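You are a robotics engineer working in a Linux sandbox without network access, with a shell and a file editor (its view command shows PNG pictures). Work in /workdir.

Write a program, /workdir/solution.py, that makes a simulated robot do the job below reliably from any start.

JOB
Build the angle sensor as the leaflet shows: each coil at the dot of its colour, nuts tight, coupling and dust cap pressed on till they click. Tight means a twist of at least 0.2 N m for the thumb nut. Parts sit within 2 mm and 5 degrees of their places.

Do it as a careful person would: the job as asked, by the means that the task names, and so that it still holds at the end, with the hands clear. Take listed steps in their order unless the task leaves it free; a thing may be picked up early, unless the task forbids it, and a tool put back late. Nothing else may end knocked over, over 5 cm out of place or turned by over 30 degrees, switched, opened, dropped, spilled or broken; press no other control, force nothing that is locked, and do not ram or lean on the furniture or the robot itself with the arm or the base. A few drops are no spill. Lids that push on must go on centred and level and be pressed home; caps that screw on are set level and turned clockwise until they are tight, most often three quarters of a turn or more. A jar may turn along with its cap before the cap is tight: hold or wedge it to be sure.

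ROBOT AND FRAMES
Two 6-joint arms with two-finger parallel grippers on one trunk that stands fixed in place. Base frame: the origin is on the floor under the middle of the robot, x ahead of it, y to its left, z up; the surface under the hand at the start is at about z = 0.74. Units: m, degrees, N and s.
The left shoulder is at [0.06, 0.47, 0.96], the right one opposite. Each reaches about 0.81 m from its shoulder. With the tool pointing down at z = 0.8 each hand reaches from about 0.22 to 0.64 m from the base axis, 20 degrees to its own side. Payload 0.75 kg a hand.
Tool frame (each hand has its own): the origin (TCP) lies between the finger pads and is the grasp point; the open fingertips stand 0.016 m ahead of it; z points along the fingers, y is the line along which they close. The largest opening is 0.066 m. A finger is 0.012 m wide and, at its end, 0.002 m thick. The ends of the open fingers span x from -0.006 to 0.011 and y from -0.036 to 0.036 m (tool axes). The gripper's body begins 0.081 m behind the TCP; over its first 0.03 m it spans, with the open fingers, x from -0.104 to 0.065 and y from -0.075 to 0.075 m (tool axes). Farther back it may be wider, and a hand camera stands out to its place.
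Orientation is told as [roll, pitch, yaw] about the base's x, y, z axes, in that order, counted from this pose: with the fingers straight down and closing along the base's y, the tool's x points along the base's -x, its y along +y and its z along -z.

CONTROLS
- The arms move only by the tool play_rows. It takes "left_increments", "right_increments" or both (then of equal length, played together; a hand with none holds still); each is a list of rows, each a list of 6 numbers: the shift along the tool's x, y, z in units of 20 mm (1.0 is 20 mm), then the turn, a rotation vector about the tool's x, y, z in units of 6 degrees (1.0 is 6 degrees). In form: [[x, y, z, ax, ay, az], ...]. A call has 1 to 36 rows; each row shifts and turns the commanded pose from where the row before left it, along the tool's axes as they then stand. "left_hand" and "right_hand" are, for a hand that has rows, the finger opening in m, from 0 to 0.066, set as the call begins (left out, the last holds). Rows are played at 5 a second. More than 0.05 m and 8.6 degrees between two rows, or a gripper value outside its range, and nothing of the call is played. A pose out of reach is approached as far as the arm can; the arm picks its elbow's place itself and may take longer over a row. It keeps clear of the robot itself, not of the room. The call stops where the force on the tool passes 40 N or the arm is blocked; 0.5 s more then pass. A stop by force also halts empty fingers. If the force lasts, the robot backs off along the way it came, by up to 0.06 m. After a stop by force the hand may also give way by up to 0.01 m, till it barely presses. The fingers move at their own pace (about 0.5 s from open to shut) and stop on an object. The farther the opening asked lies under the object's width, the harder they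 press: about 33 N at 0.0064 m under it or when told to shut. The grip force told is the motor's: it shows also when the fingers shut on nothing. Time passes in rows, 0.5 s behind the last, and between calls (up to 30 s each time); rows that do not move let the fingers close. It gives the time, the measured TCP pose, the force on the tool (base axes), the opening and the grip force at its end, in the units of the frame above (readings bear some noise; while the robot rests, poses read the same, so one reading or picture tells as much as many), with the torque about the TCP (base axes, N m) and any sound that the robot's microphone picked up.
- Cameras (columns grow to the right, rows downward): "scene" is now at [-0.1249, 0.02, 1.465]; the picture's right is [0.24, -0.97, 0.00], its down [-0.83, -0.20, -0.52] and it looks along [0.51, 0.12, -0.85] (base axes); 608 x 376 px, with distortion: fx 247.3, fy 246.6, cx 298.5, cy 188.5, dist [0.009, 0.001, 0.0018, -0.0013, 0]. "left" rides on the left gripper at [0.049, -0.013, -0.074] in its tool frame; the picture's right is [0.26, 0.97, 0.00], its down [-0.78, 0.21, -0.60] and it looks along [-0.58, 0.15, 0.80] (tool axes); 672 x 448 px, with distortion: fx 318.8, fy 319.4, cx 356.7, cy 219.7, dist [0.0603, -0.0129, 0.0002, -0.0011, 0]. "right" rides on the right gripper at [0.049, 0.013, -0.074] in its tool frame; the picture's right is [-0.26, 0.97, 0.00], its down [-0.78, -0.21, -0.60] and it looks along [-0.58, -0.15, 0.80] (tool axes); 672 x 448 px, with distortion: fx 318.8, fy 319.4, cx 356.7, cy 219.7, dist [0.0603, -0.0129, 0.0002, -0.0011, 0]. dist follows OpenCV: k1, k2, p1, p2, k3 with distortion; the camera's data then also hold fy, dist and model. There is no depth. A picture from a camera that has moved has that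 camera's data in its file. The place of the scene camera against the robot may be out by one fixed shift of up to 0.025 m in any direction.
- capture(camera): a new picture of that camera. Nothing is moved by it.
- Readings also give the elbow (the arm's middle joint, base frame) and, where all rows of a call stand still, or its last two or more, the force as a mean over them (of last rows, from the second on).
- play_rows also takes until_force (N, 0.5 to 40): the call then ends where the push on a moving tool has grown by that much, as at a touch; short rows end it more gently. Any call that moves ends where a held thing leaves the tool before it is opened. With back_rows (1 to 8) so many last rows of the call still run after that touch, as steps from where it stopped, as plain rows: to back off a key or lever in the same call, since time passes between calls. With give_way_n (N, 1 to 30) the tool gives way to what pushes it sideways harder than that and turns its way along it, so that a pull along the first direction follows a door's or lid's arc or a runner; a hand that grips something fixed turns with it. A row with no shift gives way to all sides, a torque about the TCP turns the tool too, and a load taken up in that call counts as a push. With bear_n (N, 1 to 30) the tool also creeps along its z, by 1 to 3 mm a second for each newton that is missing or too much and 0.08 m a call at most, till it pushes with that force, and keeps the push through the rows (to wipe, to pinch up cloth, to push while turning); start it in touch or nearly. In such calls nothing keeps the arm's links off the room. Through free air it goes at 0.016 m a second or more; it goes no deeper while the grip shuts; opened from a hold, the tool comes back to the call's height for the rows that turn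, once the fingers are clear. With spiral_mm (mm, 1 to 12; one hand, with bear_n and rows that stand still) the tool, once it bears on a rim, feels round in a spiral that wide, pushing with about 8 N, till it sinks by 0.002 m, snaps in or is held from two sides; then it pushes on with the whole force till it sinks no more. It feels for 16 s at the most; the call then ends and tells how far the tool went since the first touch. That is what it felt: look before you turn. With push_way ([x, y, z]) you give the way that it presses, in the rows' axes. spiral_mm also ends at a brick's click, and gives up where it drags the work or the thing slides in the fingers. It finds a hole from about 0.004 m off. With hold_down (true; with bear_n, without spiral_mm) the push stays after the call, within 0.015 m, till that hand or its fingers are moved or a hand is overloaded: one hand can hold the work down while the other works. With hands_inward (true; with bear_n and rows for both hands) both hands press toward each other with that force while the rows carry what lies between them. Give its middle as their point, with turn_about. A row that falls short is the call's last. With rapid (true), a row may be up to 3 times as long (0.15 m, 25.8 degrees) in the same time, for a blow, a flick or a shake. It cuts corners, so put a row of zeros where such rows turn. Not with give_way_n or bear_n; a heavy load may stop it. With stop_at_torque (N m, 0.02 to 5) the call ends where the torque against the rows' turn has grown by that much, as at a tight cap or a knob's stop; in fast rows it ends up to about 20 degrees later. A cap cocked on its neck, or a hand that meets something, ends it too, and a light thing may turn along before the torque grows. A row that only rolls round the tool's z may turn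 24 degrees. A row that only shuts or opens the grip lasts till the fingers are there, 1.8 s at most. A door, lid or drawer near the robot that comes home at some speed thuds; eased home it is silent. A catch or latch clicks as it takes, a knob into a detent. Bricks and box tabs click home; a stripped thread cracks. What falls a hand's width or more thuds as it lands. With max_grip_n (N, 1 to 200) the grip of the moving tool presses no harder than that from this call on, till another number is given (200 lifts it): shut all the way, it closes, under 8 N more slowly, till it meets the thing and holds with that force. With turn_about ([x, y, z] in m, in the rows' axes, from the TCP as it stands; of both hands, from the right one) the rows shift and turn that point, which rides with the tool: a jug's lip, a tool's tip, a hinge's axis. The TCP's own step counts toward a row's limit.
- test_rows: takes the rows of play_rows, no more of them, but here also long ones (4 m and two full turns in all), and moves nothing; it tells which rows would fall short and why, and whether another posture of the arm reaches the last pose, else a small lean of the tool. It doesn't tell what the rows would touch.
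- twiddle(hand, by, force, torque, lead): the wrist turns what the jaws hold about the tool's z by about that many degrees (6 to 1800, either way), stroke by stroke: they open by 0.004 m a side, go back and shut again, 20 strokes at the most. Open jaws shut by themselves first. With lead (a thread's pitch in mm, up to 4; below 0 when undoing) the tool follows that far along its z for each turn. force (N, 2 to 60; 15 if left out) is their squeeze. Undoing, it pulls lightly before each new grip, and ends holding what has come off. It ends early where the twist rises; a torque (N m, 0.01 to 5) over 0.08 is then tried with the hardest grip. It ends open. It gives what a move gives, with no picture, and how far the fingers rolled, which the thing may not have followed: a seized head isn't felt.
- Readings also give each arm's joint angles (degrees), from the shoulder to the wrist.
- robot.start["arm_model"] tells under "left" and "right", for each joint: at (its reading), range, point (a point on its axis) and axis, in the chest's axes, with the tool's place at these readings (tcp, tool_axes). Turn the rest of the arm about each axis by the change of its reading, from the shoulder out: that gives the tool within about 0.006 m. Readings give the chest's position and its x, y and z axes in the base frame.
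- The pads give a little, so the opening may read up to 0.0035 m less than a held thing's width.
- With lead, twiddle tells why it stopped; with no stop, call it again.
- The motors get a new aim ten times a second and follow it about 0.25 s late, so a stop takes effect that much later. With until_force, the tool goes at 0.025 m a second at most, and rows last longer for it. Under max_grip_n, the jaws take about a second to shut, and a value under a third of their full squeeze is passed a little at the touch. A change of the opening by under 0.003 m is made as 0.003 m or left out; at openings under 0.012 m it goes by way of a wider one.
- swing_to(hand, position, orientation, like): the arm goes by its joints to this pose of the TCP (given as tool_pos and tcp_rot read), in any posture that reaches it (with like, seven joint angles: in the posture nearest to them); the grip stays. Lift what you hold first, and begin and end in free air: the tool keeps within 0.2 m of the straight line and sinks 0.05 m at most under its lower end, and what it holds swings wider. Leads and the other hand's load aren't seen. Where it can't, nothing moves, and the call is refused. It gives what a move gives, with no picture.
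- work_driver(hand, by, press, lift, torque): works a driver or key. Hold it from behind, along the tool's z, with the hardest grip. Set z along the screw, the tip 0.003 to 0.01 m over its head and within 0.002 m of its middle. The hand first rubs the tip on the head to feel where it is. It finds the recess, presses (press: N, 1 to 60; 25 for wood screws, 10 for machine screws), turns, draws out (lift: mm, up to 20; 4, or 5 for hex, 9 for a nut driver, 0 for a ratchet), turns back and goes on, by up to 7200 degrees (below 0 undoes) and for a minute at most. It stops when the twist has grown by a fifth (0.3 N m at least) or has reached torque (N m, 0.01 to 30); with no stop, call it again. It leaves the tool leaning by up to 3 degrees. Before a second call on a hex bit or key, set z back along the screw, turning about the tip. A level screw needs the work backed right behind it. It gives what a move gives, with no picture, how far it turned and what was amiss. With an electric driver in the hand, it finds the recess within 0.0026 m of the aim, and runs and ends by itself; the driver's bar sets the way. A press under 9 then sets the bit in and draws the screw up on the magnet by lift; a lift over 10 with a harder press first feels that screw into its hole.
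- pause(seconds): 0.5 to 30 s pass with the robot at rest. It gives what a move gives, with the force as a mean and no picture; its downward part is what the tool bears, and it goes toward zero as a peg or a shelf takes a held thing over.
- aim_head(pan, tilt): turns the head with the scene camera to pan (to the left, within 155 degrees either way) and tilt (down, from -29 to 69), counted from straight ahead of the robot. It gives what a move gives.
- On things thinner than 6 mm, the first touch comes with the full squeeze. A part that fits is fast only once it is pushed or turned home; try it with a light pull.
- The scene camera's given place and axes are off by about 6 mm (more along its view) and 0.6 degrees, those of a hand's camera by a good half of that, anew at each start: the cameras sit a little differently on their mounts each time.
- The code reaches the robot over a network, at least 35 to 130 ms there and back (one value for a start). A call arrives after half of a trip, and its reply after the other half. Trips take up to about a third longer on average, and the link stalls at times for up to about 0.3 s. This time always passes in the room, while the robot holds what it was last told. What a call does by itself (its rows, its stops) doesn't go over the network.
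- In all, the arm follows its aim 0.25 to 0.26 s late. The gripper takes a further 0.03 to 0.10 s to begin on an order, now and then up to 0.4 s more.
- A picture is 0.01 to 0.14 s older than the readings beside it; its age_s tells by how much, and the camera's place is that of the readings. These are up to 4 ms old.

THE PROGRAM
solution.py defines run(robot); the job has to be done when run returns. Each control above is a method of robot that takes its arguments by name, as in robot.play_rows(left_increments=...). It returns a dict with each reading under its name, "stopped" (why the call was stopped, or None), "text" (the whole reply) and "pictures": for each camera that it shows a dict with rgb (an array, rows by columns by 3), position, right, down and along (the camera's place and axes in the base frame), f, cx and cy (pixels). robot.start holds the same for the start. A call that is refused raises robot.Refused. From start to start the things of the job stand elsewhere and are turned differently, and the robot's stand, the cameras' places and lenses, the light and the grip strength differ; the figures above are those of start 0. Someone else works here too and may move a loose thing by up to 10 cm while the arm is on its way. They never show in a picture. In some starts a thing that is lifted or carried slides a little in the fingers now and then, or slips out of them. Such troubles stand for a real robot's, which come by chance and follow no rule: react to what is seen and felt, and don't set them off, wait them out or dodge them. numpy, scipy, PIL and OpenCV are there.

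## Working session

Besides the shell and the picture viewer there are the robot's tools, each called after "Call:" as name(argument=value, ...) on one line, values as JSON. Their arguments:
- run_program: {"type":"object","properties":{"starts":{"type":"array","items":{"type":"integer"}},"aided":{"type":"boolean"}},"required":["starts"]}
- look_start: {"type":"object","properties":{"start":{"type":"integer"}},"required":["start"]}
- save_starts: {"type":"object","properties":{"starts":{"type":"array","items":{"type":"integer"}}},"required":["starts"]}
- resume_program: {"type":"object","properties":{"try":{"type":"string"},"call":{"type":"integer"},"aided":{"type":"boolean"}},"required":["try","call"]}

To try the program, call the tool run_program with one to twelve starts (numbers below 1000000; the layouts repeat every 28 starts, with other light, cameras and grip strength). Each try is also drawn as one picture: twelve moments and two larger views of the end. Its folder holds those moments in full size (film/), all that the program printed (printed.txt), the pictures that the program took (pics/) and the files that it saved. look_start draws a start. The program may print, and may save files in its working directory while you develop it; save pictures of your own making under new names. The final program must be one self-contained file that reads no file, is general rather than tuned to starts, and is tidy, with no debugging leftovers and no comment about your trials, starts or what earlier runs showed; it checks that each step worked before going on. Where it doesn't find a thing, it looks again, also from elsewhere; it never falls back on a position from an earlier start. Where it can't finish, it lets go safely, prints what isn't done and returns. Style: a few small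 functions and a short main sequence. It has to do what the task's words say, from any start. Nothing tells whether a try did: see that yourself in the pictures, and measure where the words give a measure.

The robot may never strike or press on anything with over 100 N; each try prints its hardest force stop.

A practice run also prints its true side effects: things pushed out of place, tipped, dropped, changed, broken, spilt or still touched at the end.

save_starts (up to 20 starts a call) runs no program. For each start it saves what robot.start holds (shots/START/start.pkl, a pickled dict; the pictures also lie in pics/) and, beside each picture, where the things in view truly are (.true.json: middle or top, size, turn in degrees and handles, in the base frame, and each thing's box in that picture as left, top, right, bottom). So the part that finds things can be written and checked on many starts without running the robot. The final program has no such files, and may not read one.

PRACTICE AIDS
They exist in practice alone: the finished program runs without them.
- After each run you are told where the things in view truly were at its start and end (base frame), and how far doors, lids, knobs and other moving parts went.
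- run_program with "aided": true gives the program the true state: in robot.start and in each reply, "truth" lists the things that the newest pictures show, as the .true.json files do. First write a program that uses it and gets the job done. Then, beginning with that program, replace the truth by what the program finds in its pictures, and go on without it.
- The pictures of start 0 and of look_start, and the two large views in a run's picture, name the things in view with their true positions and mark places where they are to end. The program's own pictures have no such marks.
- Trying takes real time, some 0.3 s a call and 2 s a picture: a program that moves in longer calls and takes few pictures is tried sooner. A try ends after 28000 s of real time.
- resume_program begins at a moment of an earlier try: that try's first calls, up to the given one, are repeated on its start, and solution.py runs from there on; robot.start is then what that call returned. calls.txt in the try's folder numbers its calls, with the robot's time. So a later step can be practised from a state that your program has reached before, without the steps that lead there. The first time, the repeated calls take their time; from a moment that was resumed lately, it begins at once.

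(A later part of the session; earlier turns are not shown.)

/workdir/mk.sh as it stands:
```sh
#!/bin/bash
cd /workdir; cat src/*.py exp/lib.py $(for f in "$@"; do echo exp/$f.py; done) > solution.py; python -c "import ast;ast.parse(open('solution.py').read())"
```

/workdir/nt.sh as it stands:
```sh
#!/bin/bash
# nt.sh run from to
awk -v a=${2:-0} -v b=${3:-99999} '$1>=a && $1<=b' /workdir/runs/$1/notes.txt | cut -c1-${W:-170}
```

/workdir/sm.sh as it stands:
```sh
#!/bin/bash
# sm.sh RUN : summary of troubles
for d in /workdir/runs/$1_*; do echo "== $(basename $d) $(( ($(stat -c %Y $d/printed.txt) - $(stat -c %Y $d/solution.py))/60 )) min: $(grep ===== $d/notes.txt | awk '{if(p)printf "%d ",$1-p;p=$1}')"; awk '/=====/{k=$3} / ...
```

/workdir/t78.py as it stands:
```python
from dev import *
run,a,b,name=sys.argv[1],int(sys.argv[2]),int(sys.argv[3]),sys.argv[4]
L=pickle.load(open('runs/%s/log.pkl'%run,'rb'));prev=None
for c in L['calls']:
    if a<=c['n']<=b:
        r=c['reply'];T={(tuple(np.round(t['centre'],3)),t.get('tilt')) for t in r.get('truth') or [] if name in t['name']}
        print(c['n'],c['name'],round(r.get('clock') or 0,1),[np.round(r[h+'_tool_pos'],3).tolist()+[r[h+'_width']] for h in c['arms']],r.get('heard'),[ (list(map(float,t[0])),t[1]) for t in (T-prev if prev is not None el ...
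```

View /workdir/v/a.png

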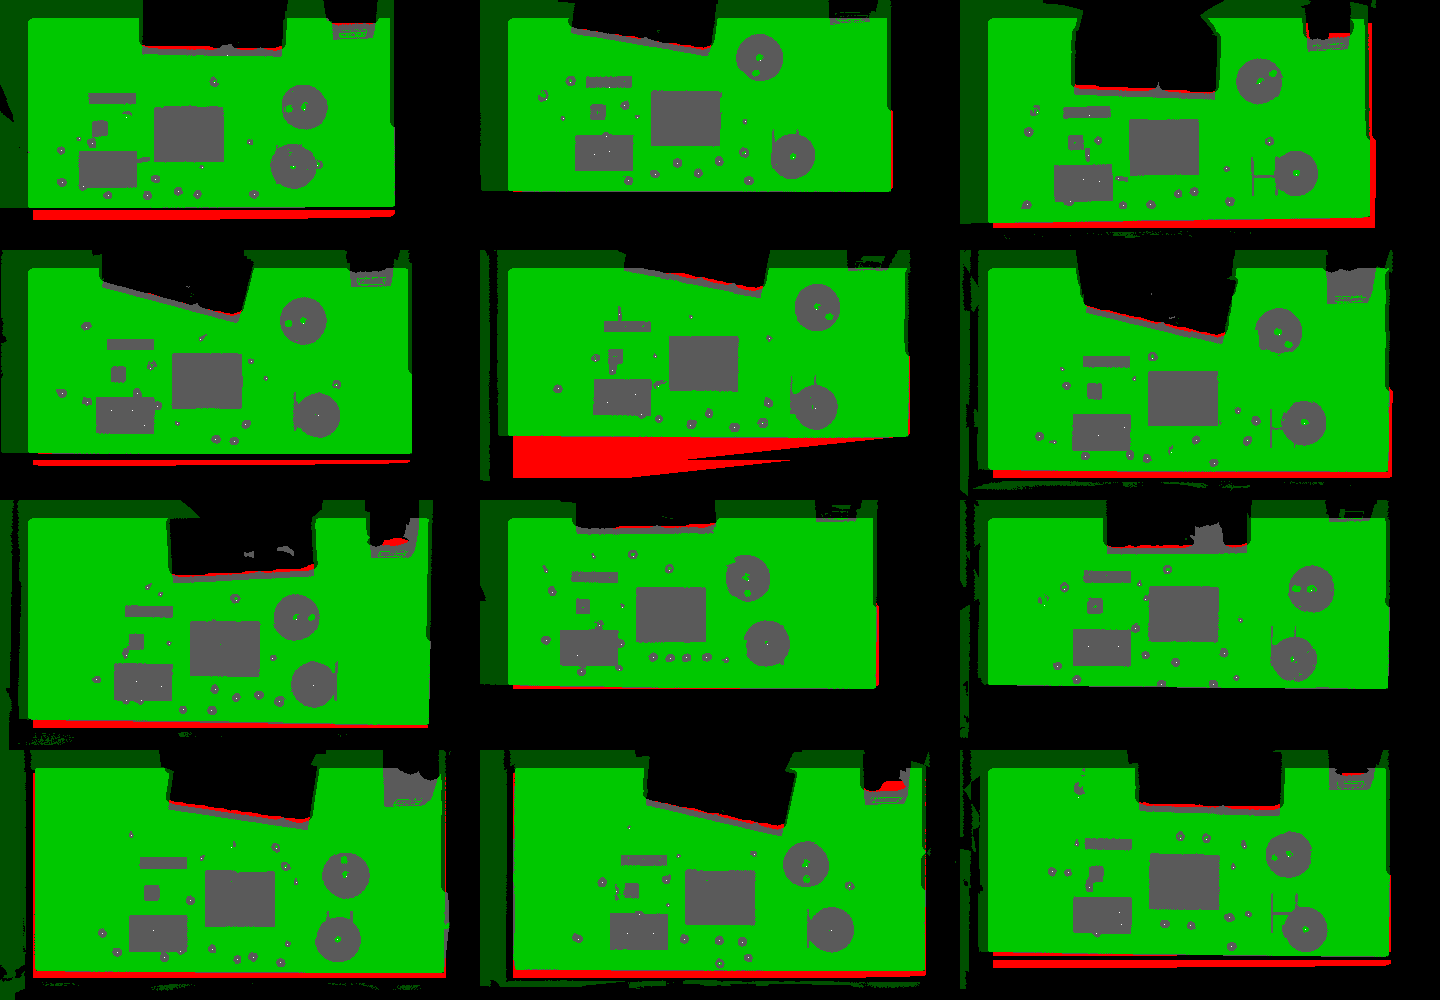

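```bash
cd /workdir && cp -r src src_old8 && ./mk.sh full && df -h . | tail -1
```

```text
/dev/vda        252G   11G   71G  14% /
```

Call:
run_program(starts=[143,144,145,146,147,148,149,151,152,154,155,161], aided=true)

```text
start 143: the program ran to its end; ended at 1507 s after 934 calls; force stops 1, the hardest at 44 N; side effects: none; picture: runs/075_start143/film.png
truly, at the start (base frame, m): coil middle [0.439, 0.258, 0.759], turned -79.0 degrees; coil middle [0.399, 0.372, 0.753], turned 20.0 degrees; coil middle [0.426, 0.204, 0.759], turned -89.0 degrees; coil middle [0.466, 0.144, 0.756], turned -130.0 degrees; coil middle [0.342, 0.191, 0.753], turned -123.0 degrees; coil middle [0.568, 0.317, 0.753], turned -5.0 degrees; ball bearing middle [0.327, 0.274, 0.745], turned -40.0 degrees; ball bearing middle [0.635, 0.092, 0.745], turned 56.0 degrees; magnet shaft middle [0.554, 0.159, 0.779], turned -173.0 degrees; spacer middle [0.401, 0.429, 0.759], turned -8.0 degrees; spacer middle [0.662, 0.291, 0.759], turned 77.0 degrees; spacer middle [0.532, 0.356, 0.759], turned -28.0 degrees; round circuit board middle [0.45, -0.41, 0.753], turned -71.0 degrees; end plate middle [0.687, -0.304, 0.751], turned -38.0 degrees; thumb nut middle [0.369, 0.074, 0.747], turned 43.0 degrees; thumb nut middle [0.381, -0.101, 0.747], turned -39.0 degrees
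truly, at the end (base frame, m): ball bearing middle [0.52, 0.0, 0.821], turned 54.0 degrees; magnet shaft middle [0.52, 0.0, 0.8], turned 167.0 degrees; spacer middle [0.49, 0.052, 0.779], turned -123.0 degrees; round circuit board middle [0.52, 0.0, 0.811], turned -90.0 degrees; end plate middle [0.52, 0.0, 0.81], turned -90.0 degrees; thumb nut middle [0.49, 0.052, 0.818], turned 31.0 degrees; thumb nut middle [0.49, -0.052, 0.818], turned 94.0 degrees; thumb nut middle [0.58, 0.0, 0.818], turned 31.0 degrees; shaft coupling middle [0.52, 0.0, 0.838], turned -132.0 degrees; dust cap middle [0.475, 0.0, 0.821], turned 97.0 degrees
fitted 19 cpu 75 rss [335, 249]

start 144: the program ran to its end; ended at 1239 s after 784 calls; force stops 1, the hardest at 42 N; side effects: none; picture: runs/075_start144/film.png
truly, at the start (base frame, m): coil middle [0.422, 0.423, 0.759], turned -98.0 degrees; coil middle [0.328, 0.5, 0.753], turned 78.0 degrees; coil middle [0.336, 0.347, 0.753], turned -52.0 degrees; coil middle [0.418, 0.361, 0.759], turned -141.0 degrees; coil middle [0.367, 0.423, 0.759], turned 33.0 degrees; coil middle [0.47, 0.378, 0.759], turned 36.0 degrees; ball bearing middle [0.624, 0.499, 0.745], turned 130.0 degrees; ball bearing middle [0.652, 0.113, 0.745], turned -70.0 degrees; magnet shaft middle [0.39, 0.223, 0.779], turned 5.0 degrees; spacer middle [0.567, 0.299, 0.759], turned 131.0 degrees; spacer middle [0.506, 0.329, 0.759], turned -74.0 degrees; spacer middle [0.637, 0.214, 0.759], turned 2.0 degrees; round circuit board middle [0.411, -0.239, 0.759], turned 172.0 degrees; end plate middle [0.614, -0.248, 0.751], turned -164.0 degrees; thumb nut middle [0.324, 0.271, 0.747], turned -33.0 degrees; thumb nut middle [0.331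, 0.213, 0.747], turned 4.0 degrees
truly, at the end (base frame, m): coil middle [0.485, 0.13, 0.773], turned 91.0 degrees; ball bearing middle [0.52, 0.151, 0.821], turned -19.0 degrees; spacer middle [0.49, 0.098, 0.779], turned 95.0 degrees; round circuit board middle [0.52, 0.151, 0.811], turned -90.0 degrees; end plate middle [0.52, 0.151, 0.81], turned -90.0 degrees; thumb nut middle [0.49, 0.098, 0.818], turned 89.0 degrees; thumb nut middle [0.58, 0.15, 0.818], turned 134.0 degrees; thumb nut middle [0.49, 0.202, 0.818], turned 139.0 degrees; shaft coupling middle [0.52, 0.151, 0.838], turned 4.0 degrees; dust cap middle [0.475, 0.151, 0.821], turned -64.0 degrees
fitted 19 cpu 87 rss [326, 242]

start 145: the program ran to its end; ended at 1204 s after 731 calls; force stops 0; side effects: none; picture: runs/075_start145/film.png
truly, at the start (base frame, m): coil middle [0.434, 0.218, 0.753], turned -62.0 degrees; coil middle [0.348, 0.464, 0.753], turned -141.0 degrees; coil middle [0.245, 0.207, 0.753], turned -40.0 degrees; coil middle [0.356, 0.194, 0.756], turned -93.0 degrees; coil middle [0.307, 0.324, 0.759], turned 176.0 degrees; coil middle [0.324, 0.392, 0.756], turned 172.0 degrees; ball bearing middle [0.242, 0.065, 0.745], turned 176.0 degrees; ball bearing middle [0.484, -0.132, 0.745], turned -112.0 degrees; magnet shaft middle [0.653, 0.357, 0.779], turned 143.0 degrees; spacer middle [0.402, 0.401, 0.759], turned 85.0 degrees; spacer middle [0.603, 0.107, 0.759], turned 72.0 degrees; spacer middle [0.448, 0.388, 0.759], turned 1.0 degrees; round circuit board middle [0.302, -0.295, 0.762], turned 104.0 degrees; end plate middle [0.528, -0.279, 0.751], turned -9.0 degrees; thumb nut middle [0.252, 0.156, 0.747], turned 73.0 degrees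; thumb nut middle [0.221, -0.016, 0.747], turned 8.0 degrees
truly, at the end (base frame, m): ball bearing middle [0.419, 0.05, 0.821], turned -24.0 degrees; round circuit board middle [0.419, 0.05, 0.811], turned -90.0 degrees; end plate middle [0.419, 0.05, 0.81], turned -90.0 degrees; thumb nut middle [0.39, 0.102, 0.818], turned -89.0 degrees; thumb nut middle [0.39, -0.002, 0.818], turned -67.0 degrees; thumb nut middle [0.48, 0.05, 0.818], turned 61.0 degrees; shaft coupling middle [0.419, 0.05, 0.838], turned -17.0 degrees; dust cap middle [0.374, 0.05, 0.821], turned 69.0 degrees
fitted 19 cpu 72 rss [359, 242]

start 146: the program ran to its end; ended at 1971 s after 1240 calls; force stops 2, the hardest at 42 N; side effects: none; picture: runs/075_start146/film.png
truly, at the start (base frame, m): coil middle [0.528, 0.26, 0.753], turned 57.0 degrees; coil middle [0.462, 0.484, 0.753], turned 149.0 degrees; coil middle [0.41, 0.299, 0.759], turned -87.0 degrees; coil middle [0.43, 0.231, 0.752], turned 0.0 degrees; coil middle [0.38, 0.381, 0.759], turned 11.0 degrees; coil middle [0.431, 0.388, 0.759], turned -30.0 degrees; ball bearing middle [0.337, 0.156, 0.745], turned 87.0 degrees; ball bearing middle [0.395, 0.021, 0.745], turned 114.0 degrees; magnet shaft middle [0.569, 0.277, 0.759], turned -172.0 degrees; spacer middle [0.375, 0.503, 0.759], turned -112.0 degrees; spacer middle [0.525, 0.429, 0.759], turned -147.0 degrees; spacer middle [0.411, 0.19, 0.759], turned -159.0 degrees; round circuit board middle [0.38, -0.185, 0.763], turned -88.0 degrees; end plate middle [0.616, -0.219, 0.751], turned 7.0 degrees; thumb nut middle [0.323, 0.237, 0.747], turned -53.0 degrees; thumb nut middle [0.417, -0.045, 0.747], turned -65.0 degrees
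truly, at the end (base frame, m): coil middle [0.485, 0.08, 0.773], turned -154.0 degrees; ball bearing middle [0.52, 0.1, 0.821], turned 88.0 degrees; spacer middle [0.49, 0.048, 0.779], turned -100.0 degrees; spacer middle [0.49, 0.152, 0.779], turned 142.0 degrees; round circuit board middle [0.52, 0.1, 0.811], turned -90.0 degrees; end plate middle [0.52, 0.1, 0.81], turned -90.0 degrees; thumb nut middle [0.49, 0.048, 0.818], turned -73.0 degrees; thumb nut middle [0.49, 0.152, 0.818], turned -97.0 degrees; thumb nut middle [0.58, 0.1, 0.818], turned 50.0 degrees; shaft coupling middle [0.52, 0.1, 0.838], turned 145.0 degrees; dust cap middle [0.475, 0.1, 0.821], turned -60.0 degrees
fitted 19 cpu 115 rss [345, 267]

start 147: the program ran to its end; ended at 1519 s after 979 calls; force stops 0; side effects: none; picture: runs/075_start147/film.png
truly, at the start (base frame, m): coil middle [0.465, 0.195, 0.759], turned -116.0 degrees; coil middle [0.477, 0.382, 0.753], turned 130.0 degrees; coil middle [0.353, 0.127, 0.756], turned 117.0 degrees; coil middle [0.421, 0.18, 0.759], turned -90.0 degrees; coil middle [0.415, 0.245, 0.759], turned -59.0 degrees; coil middle [0.577, 0.315, 0.753], turned 133.0 degrees; ball bearing middle [0.541, 0.115, 0.745], turned 173.0 degrees; ball bearing middle [0.648, -0.053, 0.745], turned 66.0 degrees; magnet shaft middle [0.319, 0.247, 0.779], turned -87.0 degrees; spacer middle [0.508, 0.305, 0.759], turned 34.0 degrees; spacer middle [0.579, 0.274, 0.759], turned -105.0 degrees; spacer middle [0.641, 0.043, 0.759], turned 84.0 degrees; round circuit board middle [0.455, -0.439, 0.759], turned 48.0 degrees; end plate middle [0.655, -0.305, 0.751], turned -89.0 degrees; thumb nut middle [0.397, 0.074, 0.747],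 turned 7.0 degrees; thumb nut middle [0.395, -0.015, 0.747], turned 80.0 degrees
truly, at the end (base frame, m): ball bearing middle [0.519, -0.05, 0.82], turned 180.0 degrees; magnet shaft middle [0.519, -0.05, 0.8], turned -34.0 degrees; spacer middle [0.49, 0.002, 0.779], turned -126.0 degrees; spacer middle [0.489, -0.102, 0.779], turned 52.0 degrees; round circuit board middle [0.52, -0.05, 0.811], turned -90.0 degrees; end plate middle [0.52, -0.05, 0.81], turned -90.0 degrees; thumb nut middle [0.49, -0.102, 0.818], turned 101.0 degrees; thumb nut middle [0.49, 0.002, 0.818], turned -113.0 degrees; thumb nut middle [0.58, -0.05, 0.818], turned -159.0 degrees; shaft coupling middle [0.519, -0.05, 0.838], turned -73.0 degrees; dust cap middle [0.475, -0.05, 0.821], turned 9.0 degrees
fitted 19 cpu 93 rss [302, 230]

start 148: the program ran to its end; ended at 1151 s after 697 calls; force stops 0; side effects: none; picture: runs/075_start148/film.png
truly, at the start (base frame, m): coil middle [0.439, 0.257, 0.753], turned -134.0 degrees; coil middle [0.309, 0.373, 0.759], turned 85.0 degrees; coil middle [0.315, 0.224, 0.759], turned 130.0 degrees; coil middle [0.466, 0.207, 0.753], turned -126.0 degrees; coil middle [0.31, 0.286, 0.759], turned 122.0 degrees; coil middle [0.381, 0.385, 0.756], turned 75.0 degrees; ball bearing middle [0.585, 0.302, 0.745], turned 16.0 degrees; ball bearing middle [0.496, -0.333, 0.745], turned -108.0 degrees; magnet shaft middle [0.486, 0.43, 0.779], turned 95.0 degrees; spacer middle [0.469, 0.38, 0.759], turned 137.0 degrees; spacer middle [0.59, 0.15, 0.759], turned -172.0 degrees; spacer middle [0.599, 0.251, 0.759], turned -11.0 degrees; round circuit board middle [0.311, -0.223, 0.763], turned -171.0 degrees;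 end plate middle [0.501, -0.163, 0.751], turned -72.0 degrees; thumb nut middle [0.262, 0.134, 0.747], turned 136.0 degrees; thumb nut middle [0.285, -0.009, 0.747], turned -170.0 degrees
truly, at the end (base frame, m): ball bearing middle [0.42, 0.05, 0.821], turned -52.0 degrees; round circuit board middle [0.42, 0.05, 0.811], turned -90.0 degrees; end plate middle [0.419, 0.05, 0.81], turned -90.0 degrees; thumb nut middle [0.48, 0.05, 0.818], turned 28.0 degrees; thumb nut middle [0.39, -0.002, 0.818], turned -36.0 degrees; thumb nut middle [0.39, 0.102, 0.818], turned 163.0 degrees; shaft coupling middle [0.419, 0.05, 0.838], turned -35.0 degrees; dust cap middle [0.375, 0.05, 0.821], turned 94.0 degrees
fitted 19 cpu 72 rss [348, 261]

start 149: the program ran to its end; ended at 618 s after 392 calls; force stops 1, the hardest at 40 N; side effects: none; picture: runs/075_start149/film.png
truly, at the start (base frame, m): coil middle [0.304, 0.316, 0.759], turned 101.0 degrees; coil middle [0.267, 0.437, 0.753], turned 168.0 degrees; coil middle [0.261, 0.227, 0.759], turned 70.0 degrees; coil middle [0.31, 0.193, 0.756], turned -41.0 degrees; coil middle [0.256, 0.28, 0.759], turned -5.0 degrees; coil middle [0.41, 0.394, 0.753], turned 173.0 degrees; ball bearing middle [0.531, 0.391, 0.745], turned -99.0 degrees; ball bearing middle [0.249, -0.006, 0.745], turned 76.0 degrees; magnet shaft middle [0.356, 0.229, 0.759], turned 166.0 degrees; spacer middle [0.425, 0.257, 0.759], turned 69.0 degrees; spacer middle [0.424, 0.432, 0.759], turned -111.0 degrees; spacer middle [0.314, 0.422, 0.759], turned -83.0 degrees; round circuit board middle [0.239, -0.219, 0.763], turned -163.0 degrees; end plate middle [0.44, -0.274, 0.751], turned -4.0 degrees; thumb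 nut middle [0.248, 0.166, 0.747], turned -124.0 degrees; thumb nut middle [0.233, 0.057, 0.747], turned -6.0 degrees
truly, at the end (base frame, m): coil middle [0.37, 0.01, 0.773], turned -173.0 degrees; coil middle [0.336, 0.07, 0.773], turned -122.0 degrees; coil middle [0.335, 0.03, 0.773], turned 159.0 degrees; coil middle [0.37, 0.09, 0.773], turned 5.0 degrees; coil middle [0.404, 0.03, 0.773], turned 98.0 degrees; coil middle [0.405, 0.07, 0.773], turned -92.0 degrees; ball bearing middle [0.37, 0.05, 0.765], turned -28.0 degrees; ball bearing middle [0.249, -0.006, 0.745], turned 76.0 degrees; magnet shaft middle [0.461, -0.143, 0.759], turned -59.0 degrees; spacer middle [0.425, 0.257, 0.759], turned 69.0 degrees; spacer middle [0.424, 0.432, 0.759], turned -111.0 degrees; spacer middle [0.314, 0.422, 0.759], turned -83.0 degrees; round circuit board middle [0.239, -0.219, 0.763], turned -163.0 degrees; end plate middle [0.44, -0.274, 0.751], turned -4.0 degrees; thumb nut middle [0.248, 0.166, 0.747], turned -124.0 degrees; thumb nut middle [0.203, 0.108, 0.747], turned 16.0 degrees
FAILED 7 magnet shaft
fitted 7 cpu 60 rss [324, 243]

start 151: the program ran to its end; ended at 1380 s after 762 calls; force stops 0; side effects: none; picture: runs/075_start151/film.png
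truly, at the start (base frame, m): coil middle [0.336, 0.385, 0.759], turned 151.0 degrees; coil middle [0.236, 0.393, 0.753], turned -4.0 degrees; coil middle [0.3, 0.3, 0.759], turned -103.0 degrees; coil middle [0.346, 0.288, 0.759], turned -90.0 degrees; coil middle [0.227, 0.336, 0.753], turned -124.0 degrees; coil middle [0.478, 0.442, 0.753], turned -15.0 degrees; ball bearing middle [0.694, 0.384, 0.745], turned -76.0 degrees; ball bearing middle [0.231, 0.091, 0.745], turned 176.0 degrees; magnet shaft middle [0.261, 0.212, 0.779], turned 34.0 degrees; spacer middle [0.355, 0.443, 0.759], turned -165.0 degrees; spacer middle [0.56, 0.165, 0.759], turned -49.0 degrees; spacer middle [0.53, 0.33, 0.765], turned -88.0 degrees; round circuit board middle [0.277, -0.177, 0.763], turned -55.0 degrees; end plate middle [0.554, -0.275, 0.751], turned 93.0 degrees; thumb nut middle [0.24, 0.275, 0.747], turned -125.0 degrees; thumb nut middle [0.283, 0.094, 0.747], turned 28.0 degrees
truly, at the end (base frame, m): ball bearing middle [0.42, 0.101, 0.82], turned -116.0 degrees; round circuit board middle [0.42, 0.1, 0.811], turned -90.0 degrees; end plate middle [0.42, 0.101, 0.81], turned -90.0 degrees; thumb nut middle [0.48, 0.1, 0.818], turned -141.0 degrees; thumb nut middle [0.39, 0.152, 0.818], turned -126.0 degrees; thumb nut middle [0.39, 0.048, 0.818], turned 39.0 degrees; shaft coupling middle [0.42, 0.101, 0.838], turned -63.0 degrees; dust cap middle [0.375, 0.101, 0.821], turned 81.0 degrees
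fitted 19 cpu 126 rss [346, 264]

start 152: the program ran to its end; ended at 1265 s after 798 calls; force stops 1, the hardest at 50 N; side effects: none; picture: runs/075_start152/film.png
truly, at the start (base frame, m): coil middle [0.517, 0.281, 0.753], turned 100.0 degrees; coil middle [0.278, 0.409, 0.753], turned -51.0 degrees; coil middle [0.384, 0.277, 0.759], turned -53.0 degrees; coil middle [0.449, 0.206, 0.753], turned -91.0 degrees; coil middle [0.289, 0.326, 0.753], turned -4.0 degrees; coil middle [0.473, 0.471, 0.753], turned -6.0 degrees; ball bearing middle [0.546, -0.117, 0.745], turned -98.0 degrees; ball bearing middle [0.425, -0.378, 0.745], turned -3.0 degrees; magnet shaft middle [0.635, 0.13, 0.779], turned 143.0 degrees; spacer middle [0.541, 0.189, 0.759], turned -3.0 degrees; spacer middle [0.648, 0.362, 0.759], turned 88.0 degrees; spacer middle [0.362, 0.112, 0.759], turned 57.0 degrees; round circuit board middle [0.401, -0.27, 0.763], turned -174.0 degrees; end plate middle [0.576, -0.334, 0.751], turned 80.0 degrees; thumb nut middle [0.346, 0.17, 0.747], turned -143.0 degrees; thumb nut middle [0.346, 0.055, 0.747], turned 20.0 degrees
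truly, at the end (base frame, m): ball bearing middle [0.469, 0.05, 0.82], turned -90.0 degrees; round circuit board middle [0.47, 0.05, 0.811], turned -90.0 degrees; end plate middle [0.47, 0.05, 0.81], turned -90.0 degrees; thumb nut middle [0.53, 0.05, 0.818], turned 155.0 degrees; thumb nut middle [0.44, 0.102, 0.818], turned 4.0 degrees; thumb nut middle [0.44, -0.002, 0.818], turned 179.0 degrees; shaft coupling middle [0.469, 0.051, 0.838], turned -122.0 degrees; dust cap middle [0.425, 0.05, 0.821], turned -1.0 degrees
fitted 19 cpu 80 rss [347, 262]

start 154: the program ran to its end; ended at 1232 s after 833 calls; force stops 0; side effects: none; picture: runs/075_start154/film.png
truly, at the start (base frame, m): coil middle [0.485, 0.348, 0.756], turned 24.0 degrees; coil middle [0.496, 0.475, 0.753], turned -171.0 degrees; coil middle [0.428, 0.349, 0.759], turned 1.0 degrees; coil middle [0.518, 0.299, 0.753], turned -63.0 degrees; coil middle [0.429, 0.394, 0.759], turned -138.0 degrees; coil middle [0.498, 0.417, 0.752], turned -99.0 degrees; ball bearing middle [0.344, 0.334, 0.745], turned -147.0 degrees; ball bearing middle [0.604, -0.075, 0.745], turned -96.0 degrees; magnet shaft middle [0.708, 0.268, 0.779], turned -80.0 degrees; spacer middle [0.646, 0.203, 0.759], turned 143.0 degrees; spacer middle [0.566, 0.442, 0.759], turned -82.0 degrees; spacer middle [0.397, 0.226, 0.759], turned 24.0 degrees; round circuit board middle [0.377, -0.154, 0.762], turned 60.0 degrees; end plate middle [0.631, -0.283, 0.751], turned 34.0 degrees; thumb nut middle [0.366, 0.161, 0.747], turned 23.0 degrees; thumb nut middle [0.333, 0.052, 0.747], turned -85.0 degrees
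truly, at the end (base frame, m): coil middle [0.485, 0.08, 0.773], turned 83.0 degrees; ball bearing middle [0.52, 0.1, 0.821], turned -20.0 degrees; spacer middle [0.49, 0.152, 0.779], turned 98.0 degrees; spacer middle [0.49, 0.049, 0.779], turned -81.0 degrees; round circuit board middle [0.52, 0.1, 0.811], turned -90.0 degrees; end plate middle [0.52, 0.1, 0.81], turned -90.0 degrees; thumb nut middle [0.58, 0.1, 0.818], turned 88.0 degrees; thumb nut middle [0.49, 0.048, 0.818], turned 123.0 degrees; thumb nut middle [0.49, 0.152, 0.818], turned 15.0 degrees; shaft coupling middle [0.52, 0.1, 0.838], turned 108.0 degrees; dust cap middle [0.475, 0.1, 0.821], turned -108.0 degrees
fitted 19 cpu 72 rss [338, 256]

start 155: the program ran to its end; ended at 1631 s after 981 calls; force stops 0; side effects: none; picture: runs/075_start155/film.png
truly, at the start (base frame, m): coil middle [0.446, 0.438, 0.752], turned 98.0 degrees; coil middle [0.329, 0.531, 0.753], turned -27.0 degrees; coil middle [0.291, 0.393, 0.753], turned -104.0 degrees; coil middle [0.339, 0.25, 0.753], turned -98.0 degrees; coil middle [0.317, 0.467, 0.759], turned 65.0 degrees; coil middle [0.426, 0.533, 0.753], turned -112.0 degrees; ball bearing middle [0.626, 0.075, 0.745], turned 127.0 degrees; ball bearing middle [0.377, -0.235, 0.745], turned 115.0 degrees; magnet shaft middle [0.524, 0.338, 0.779], turned -75.0 degrees; spacer middle [0.396, 0.286, 0.746], turned -170.0 degrees; spacer middle [0.459, 0.48, 0.759], turned -123.0 degrees; spacer middle [0.373, 0.111, 0.759], turned 62.0 degrees; round circuit board middle [0.372, -0.164, 0.763], turned 99.0 degrees; end plate middle [0.545, -0.198, 0.751], turned -175.0 degrees; thumb nut middle [0.288, 0.275, 0.747], turned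 -91.0 degrees; thumb nut middle [0.292, 0.124, 0.747], turned -143.0 degrees
truly, at the end (base frame, m): coil middle [0.435, 0.13, 0.773], turned 31.0 degrees; ball bearing middle [0.47, 0.15, 0.821], turned -79.0 degrees; spacer middle [0.441, 0.202, 0.779], turned -143.0 degrees; spacer middle [0.44, 0.098, 0.779], turned 32.0 degrees; round circuit board middle [0.47, 0.15, 0.811], turned -90.0 degrees; end plate middle [0.47, 0.15, 0.81], turned -90.0 degrees; thumb nut middle [0.44, 0.098, 0.818], turned -2.0 degrees; thumb nut middle [0.53, 0.15, 0.818], turned -166.0 degrees; thumb nut middle [0.44, 0.202, 0.818], turned 100.0 degrees; shaft coupling middle [0.47, 0.15, 0.838], turned -80.0 degrees; dust cap middle [0.425, 0.15, 0.821], turned 32.0 degrees; angle sensor housing middle [0.47, 0.15, 0.785], turned -90.0 degrees
solution.py:1948: RuntimeWarning: invalid value encountered in arccos
  note("press", force, (carry(arm.tool, tip) - point) / MM, arm.heard, arm.name[0], ways[arm][0], int(np.arccos(-tool[2, 2]) / DEG))
fitted 19 cpu 143 rss [354, 261]

start 161: the program ran to its end; ended at 1590 s after 966 calls; force stops 0; side effects: none; picture: runs/075_start161/film.png
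truly, at the start (base frame, m): coil middle [0.331, 0.346, 0.759], turned -87.0 degrees; coil middle [0.257, 0.515, 0.753], turned 6.0 degrees; coil middle [0.25, 0.227, 0.753], turned -42.0 degrees; coil middle [0.323, 0.297, 0.759], turned 39.0 degrees; coil middle [0.263, 0.385, 0.759], turned 8.0 degrees; coil middle [0.445, 0.298, 0.753], turned -18.0 degrees; ball bearing middle [0.475, 0.504, 0.745], turned -5.0 degrees; ball bearing middle [0.432, -0.216, 0.745], turned 177.0 degrees; magnet shaft middle [0.534, 0.48, 0.779], turned 2.0 degrees; spacer middle [0.521, 0.324, 0.765], turned -18.0 degrees; spacer middle [0.329, 0.229, 0.746], turned 171.0 degrees; spacer middle [0.402, 0.329, 0.746], turned 90.0 degrees; round circuit board middle [0.337, -0.295, 0.759], turned 161.0 degrees; end plate middle [0.609, -0.19, 0.751], turned 31.0 degrees; thumb nut middle [0.251, 0.144, 0.747], turned 58.0 degrees; thumb nut middle [0.281, 0.06, 0.747], turned -94.0 degrees
truly, at the end (base frame, m): ball bearing middle [0.42, 0.1, 0.821], turned -20.0 degrees; round circuit board middle [0.42, 0.101, 0.811], turned -90.0 degrees; end plate middle [0.42, 0.101, 0.81], turned -90.0 degrees; thumb nut middle [0.48, 0.1, 0.818], turned 1.0 degrees; thumb nut middle [0.39, 0.048, 0.818], turned -38.0 degrees; thumb nut middle [0.39, 0.152, 0.818], turned 10.0 degrees; shaft coupling middle [0.42, 0.101, 0.838], turned 5.0 degrees; dust cap middle [0.375, 0.101, 0.821], turned 145.0 degrees
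fitted 19 cpu 115 rss [355, 273]
```

```bash
cd /workdir; ./sm.sh 075; grep -H STOP runs/075_*/notes.txt | cut -c1-170
```

```text
== 075_start143 71 min: 36 23 36 25 54 25 25 22 27 22 24 52 52 75 144 80 83 20 
    414 1x 11:  the part slipped out of the fingers
    594 1x 14:  the part slipped out of the fingers
== 075_start144 54 min: 45 23 23 30 23 22 23 22 26 26 24 45 49 45 87 66 80 21 
== 075_start145 52 min: 39 26 24 21 25 23 22 27 24 21 27 29 30 45 89 62 62 21 
== 075_start146 98 min: 38 21 23 25 21 30 22 38 21 24 27 30 50 50 95 443 134 26 
    220 1x 5:  something is in the way of the fingers
    693 2x 15:  the part slipped out of the fingers
    720 1x 15:  the fingers did not close on the thumb nut
    872 1x 15:  the nut came off its rod
    1118 1x 16:  the nut came off its rod
== 075_start147 65 min: 56 23 47 39 28 101 26 29 42 27 28 37 27 47 110 107 68 24 
    177 1x 2:  the part slipped out of the fingers
    291 5x 5:  the fingers did not close on the red coil
== 075_start148 51 min: 36 25 23 23 21 21 22 23 23 22 25 31 29 43 68 63 55 30 
== 075_start149 12 min: 34 23 26 25 32 20 21 
    273 1x 7:  something is in the way of the fingers
    335 7x 7:  the fingers did not close on the magnet shaft
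== 075_start151 54 min: 38 43 21 23 20 20 22 20 22 22 23 27 32 37 64 97 94 20 
    132 1x 1:  the fingers did not close on the yellow coil
== 075_start152 58 min: 35 29 25 24 25 20 21 20 25 32 28 37 43 46 93 92 66 22 
    332 1x 9:  BASE MOVED
    459 1x 13:  BASE MOVED
== 075_start154 56 min: 36 28 26 23 23 26 20 23 23 24 25 37 50 80 108 77 73 22 
== 075_start155 57 min: 59 35 42 24 27 99 26 29 24 25 72 47 54 68 73 76 67 22 
    123 1x 0:  TRACE Traceback (most recent call last):
    123 1x 0:  cannot convert float NaN to integer
    190 1x 2:  the part slipped out of the fingers
    281 2x 5:  something is in the way of the fingers
    504 1x 10:  something is in the way of the fingers
== 075_start161 61 min: 42 20 25 30 63 31 20 21 22 39 115 48 53 45 75 104 74 25 
    388 1x 9:  BASE MOVED
    503 1x 10:  BASE MOVED
    530 1x 11:  the part slipped out of the fingers
    940 1x 17:  BASE MOVED
runs/075_start143/notes.txt:414 STOP stopped in row 5 (right hand): the held thing left the tool; the commanded pose is now the measured one
runs/075_start143/notes.txt:578 STOP stopped in row 3 (left hand): the force on the tool passed its limit at 44 N (the readings are from after the 
runs/075_start143/notes.txt:594 STOP stopped in row 5 (right hand): the held thing left the tool; the commanded pose is now the measured one
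runs/075_start144/notes.txt:502 STOP stopped in row 3 (left hand): the force on the tool passed its limit at 42 N (the readings are from after the 
runs/075_start146/notes.txt:220 STOP stopped in row 4 (left hand): the force on the tool passed its limit at 42 N (the readings are from after the 
runs/075_start146/notes.txt:501 STOP stopped in row 4 (left hand): the force on the tool passed its limit at 40 N (the readings are from after the 
runs/075_start146/notes.txt:693 STOP stopped in row 1 (left hand): the held thing left the tool; the commanded pose is now the measured one
runs/075_start146/notes.txt:787 STOP stopped in row 6 (left hand): the held thing left the tool; the commanded pose is now the measured one
runs/075_start147/notes.txt:177 STOP stopped in row 6 (left hand): the held thing left the tool; the commanded pose is now the measured one
runs/075_start149/notes.txt:115 STOP stopped in row 4 (left hand): the force on the tool passed its limit at 40 N (the readings are from after the 
runs/075_start152/notes.txt:499 STOP stopped in row 4 (right hand): the force on the tool passed its limit at 50 N (the readings are from after the
runs/075_start155/notes.txt:190 STOP stopped in row 5 (left hand): the held thing left the tool; the commanded pose is now the measured one
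runs/075_start161/notes.txt:530 STOP stopped in row 6 (right hand): the held thing left the tool; the commanded pose is now the measured one
```

```bash
cd /workdir && awk '/===== 7/{f=1} f' runs/075_start149/notes.txt | grep -v travel | cut -c1-170 | head -150
```

```text
266 ===== 7 magnet shaft t 418 cpu 45 rss [324,240]
266 route magnet shaft 1 left 4.57 50.0 0.86 3.7050562
266 route magnet shaft 1 left 4.57 50.0 0.86 3.7050562
268 loose 0.75 0 [-0.7,-0.1,1.0,2.0,-0.6,1.1]
273 !! Trying again: something is in the way of the fingers
275 haul 0.06 left 4 6
277 loose 0.7 0 [-1.0,0.9,2.9,4.0,-1.0,1.7]
279 hauled 37.6
282 held 0.61 165 [0.7,0.2,0.0,0.0,-2.8,0.2]
328 found magnet shaft 0.61 [435.0,-163.4,758.8] 90
328 route magnet shaft 1 right 3.97 45.0 1.21 2.7578666
328 route magnet shaft 1 right 3.97 45.0 1.21 2.7578666
330 loose 0.53 0 [-0.8,-0.3,1.2,-0.1,-0.1,-0.0]
334 gripped 0.0 [0.6,-0.2,-0.5] q3 126.73
335 !! Trying again: the fingers did not close on the magnet shaft
337 route magnet shaft 1 right 3.97 45.0 1.21 2.7578666
337 route magnet shaft 1 right 3.97 45.0 1.21 2.7578666
339 loose 0.55 0 [-0.1,0.0,-0.4,0.1,0.1,0.2]
344 gripped 0.0 [0.4,0.1,-0.8] q3 126.47
345 !! Trying again: the fingers did not close on the magnet shaft
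347 route magnet shaft 1 right 3.97 45.0 1.21 2.7578666
347 route magnet shaft 1 right 3.97 45.0 1.21 2.7578666
349 loose 0.55 0 [0.2,-0.2,-0.2,-0.1,0.3,0.0]
353 gripped 0.0 [0.7,0.5,-0.8] q3 126.44
354 !! Trying again: the fingers did not close on the magnet shaft
356 route magnet shaft 1 right 3.95 45.0 1.19 2.7578666
356 route magnet shaft 1 right 3.95 45.0 1.19 2.7578666
358 loose 0.57 0 [-0.0,0.3,-0.2,0.3,-0.3,0.1]
362 gripped 0.0 [0.2,-0.0,-0.2] q3 125.76
363 !! Trying again: the fingers did not close on the magnet shaft
365 route magnet shaft 1 right 3.97 45.0 1.21 2.7578666
365 route magnet shaft 1 right 3.97 45.0 1.21 2.7578666
367 loose 0.55 0 [-0.1,-0.1,0.1,-0.1,0.4,-0.1]
371 gripped 0.0 [1.0,0.8,-0.2] q3 126.26
372 !! Trying again: the fingers did not close on the magnet shaft
374 route magnet shaft 1 right 3.95 45.0 1.19 2.7578666
374 route magnet shaft 1 right 3.95 45.0 1.19 2.7578666
376 loose 0.55 0 [0.3,-0.2,0.4,0.3,-0.2,-0.2]
380 gripped 0.0 [-0.4,0.1,-1.5] q3 125.59
381 !! Trying again: the fingers did not close on the magnet shaft
383 route magnet shaft 1 right 3.97 45.0 1.21 2.7578666
383 route magnet shaft 1 right 3.97 45.0 1.21 2.7578666
385 loose 0.57 0 [-0.5,-0.1,-0.1,-0.2,0.3,0.2]
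389 gripped 0.0 [0.1,0.3,0.9] q3 126.65
390 !! Trying again: the fingers did not close on the magnet shaft
```

```bash
cd /workdir && python show.py s1 075_start149 268 277 282 330 && ./nt.sh 075_start149 266 330 | grep -v travel; python t78.py 075_start149 266 335 "magnet shaft"
```

```text
266 sensor 0.7 951 [0.3,-0.6,-0.2,0.1,-0.0,-0.1]
266 SEATED? 0.79 105 [-0.2,-0.1,-0.2,0.2,0.3,-0.0] free 0.83 105 [-0.4,0.2,-0.9,0.3,1.1,0.0] true [-0.7,0.5,0.2] 0
266 ===== 7 magnet shaft t 418 cpu 45 rss [324,240]
266 route magnet shaft 1 left 4.57 50.0 0.86 3.7050562
266 route magnet shaft 1 left 4.57 50.0 0.86 3.7050562
268 loose 0.75 0 [-0.7,-0.1,1.0,2.0,-0.6,1.1]
273 !! Trying again: something is in the way of the fingers
275 haul 0.06 left 4 6
277 loose 0.7 0 [-1.0,0.9,2.9,4.0,-1.0,1.7]
279 hauled 37.6
282 held 0.61 165 [0.7,0.2,0.0,0.0,-2.8,0.2]
328 found magnet shaft 0.61 [435.0,-163.4,758.8] 90
328 route magnet shaft 1 right 3.97 45.0 1.21 2.7578666
328 route magnet shaft 1 right 3.97 45.0 1.21 2.7578666
330 loose 0.53 0 [-0.8,-0.3,1.2,-0.1,-0.1,-0.0]
266 capture 0 [] None [([0.356, 0.229, 0.759], 90)]
267 play_rows 425.9 [[0.351, 0.175, 0.825, 0.066]] None []
268 capture 0 [] None []
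269 play_rows 427.6 [[0.355, 0.183, 0.795, 0.0192]] None []
270 play_rows 428.5 [[0.356, 0.184, 0.794, 0.0192]] None []
271 play_rows 429.3 [[0.356, 0.184, 0.794, 0.0192]] None []
272 play_rows 430.1 [[0.356, 0.182, 0.795, 0.0192]] None []
273 play_rows 431.7 [[0.361, 0.181, 0.779, 0.0192]] None []
274 play_rows 432.9 [[0.361, 0.18, 0.779, 0.0192]] None []
275 play_rows 436.1 [[0.361, 0.185, 0.912, 0.0192]] None [([0.356, 0.228, 0.759], 90)]
276 play_rows 438.9 [[0.368, 0.239, 0.822, 0.066]] None []
277 capture 0 [] None []
278 play_rows 441.9 [[0.364, 0.241, 0.769, 0.066]] None []
279 play_rows 443.5 [[0.365, 0.242, 0.769, 0.0376]] None [([0.357, 0.228, 0.759], 90)]
280 play_rows 445.3 [[0.364, 0.245, 0.818, 0.0376]] None [([0.354, 0.231, 0.807], 90)]
281 play_rows 451.1 [[0.412, -0.133, 0.803, 0.0376]] None [([0.445, -0.119, 0.805], 87)]
282 capture 0 [] None [([0.445, -0.119, 0.806], 87)]
283 play_rows 452.9 [[0.41, -0.133, 0.762, 0.0376]] None [([0.445, -0.12, 0.765], 89)]
284 play_rows 453.7 [[0.409, -0.133, 0.759, 0.0376]] None [([0.444, -0.12, 0.762], 90)]
285 play_rows 454.5 [[0.41, -0.133, 0.76, 0.0376]] None [([0.446, -0.12, 0.764], 89)]
286 play_rows 455.9 [[0.412, -0.133, 0.756, 0.0376]] None [([0.447, -0.12, 0.759], 90)]
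287 play_rows 457.0 [[0.411, -0.133, 0.756, 0.0376]] None []
288 play_rows 458.0 [[0.412, -0.135, 0.758, 0.0456]] None [([0.446, -0.119, 0.759], 90)]
289 play_rows 459.6 [[0.407, -0.12, 0.809, 0.0456]] None [([0.461, -0.143, 0.759], 90)]
290 play_rows 465.4 [[0.32, 0.532, 1.002, 0.0656]] None []
291 capture 0 [] None []
292 play_rows 468.2 [[0.623, 0.472, 0.992, 0.0656]] None []
293 capture 0 [] None []
294 play_rows 470.2 [[0.501, 0.401, 0.944, 0.0656]] None []
295 capture 0 [] None []
296 play_rows 472.9 [[0.446, 0.415, 0.953, 0.0656]] None []
297 capture 0 [] None []
298 play_rows 475.1 [[0.272, 0.315, 0.95, 0.0656]] None []
299 capture 0 [] None []
300 play_rows 477.9 [[0.449, 0.149, 0.949, 0.0656]] None []
301 capture 0 [] None []
302 play_rows 480.5 [[0.281, 0.228, 0.949, 0.0656]] None []
303 capture 0 [] None []
304 play_rows 482.0 [[0.35, 0.138, 0.942, 0.0656]] None []
305 capture 0 [] None []
306 play_rows 484.0 [[0.244, 0.273, 1.001, 0.0656]] None []
307 capture 0 [] None []
308 play_rows 486.4 [[0.384, 0.088, 0.944, 0.0656]] None []
309 capture 0 [] None []
310 play_rows 489.6 [[0.24, 0.189, 1.004, 0.0656]] None []
311 capture 0 [] None []
312 play_rows 493.6 [[0.28, 0.476, 1.021, 0.0656]] None []
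313 play_rows 496.0 [[0.526, -0.438, 0.949, 0.066]] None []
314 capture 0 [] None []
315 play_rows 498.5 [[0.575, -0.349, 0.95, 0.066]] None []
316 capture 0 [] None []
317 play_rows 501.5 [[0.27, -0.379, 1.001, 0.066]] None []
318 capture 0 [] None []
319 play_rows 503.9 [[0.486, -0.285, 0.949, 0.066]] None []
320 capture 0 [] None []
321 play_rows 506.6 [[0.434, -0.308, 0.952, 0.066]] None []
322 capture 0 [] None []
323 play_rows 508.8 [[0.265, -0.19, 0.951, 0.066]] None []
324 capture 0 [] None []
325 play_rows 511.8 [[0.23, -0.239, 0.95, 0.066]] None []
326 capture 0 [] None []
327 play_rows 513.5 [[0.242, -0.108, 0.95, 0.066]] None []
328 capture 0 [] None []
329 play_rows 525.4 [[0.4, -0.187, 0.811, 0.066]] None []
330 capture 0 [] None []
331 play_rows 527.0 [[0.407, -0.182, 0.789, 0.0192]] None []
332 play_rows 527.8 [[0.409, -0.182, 0.786, 0.0192]] None []
333 play_rows 529.4 [[0.415, -0.177, 0.767, 0.0192]] None []
334 play_rows 530.5 [[0.416, -0.178, 0.767, 0.0]] None []
335 play_rows 531.9 [[0.416, -0.178, 0.768, 0.02]] None []
```

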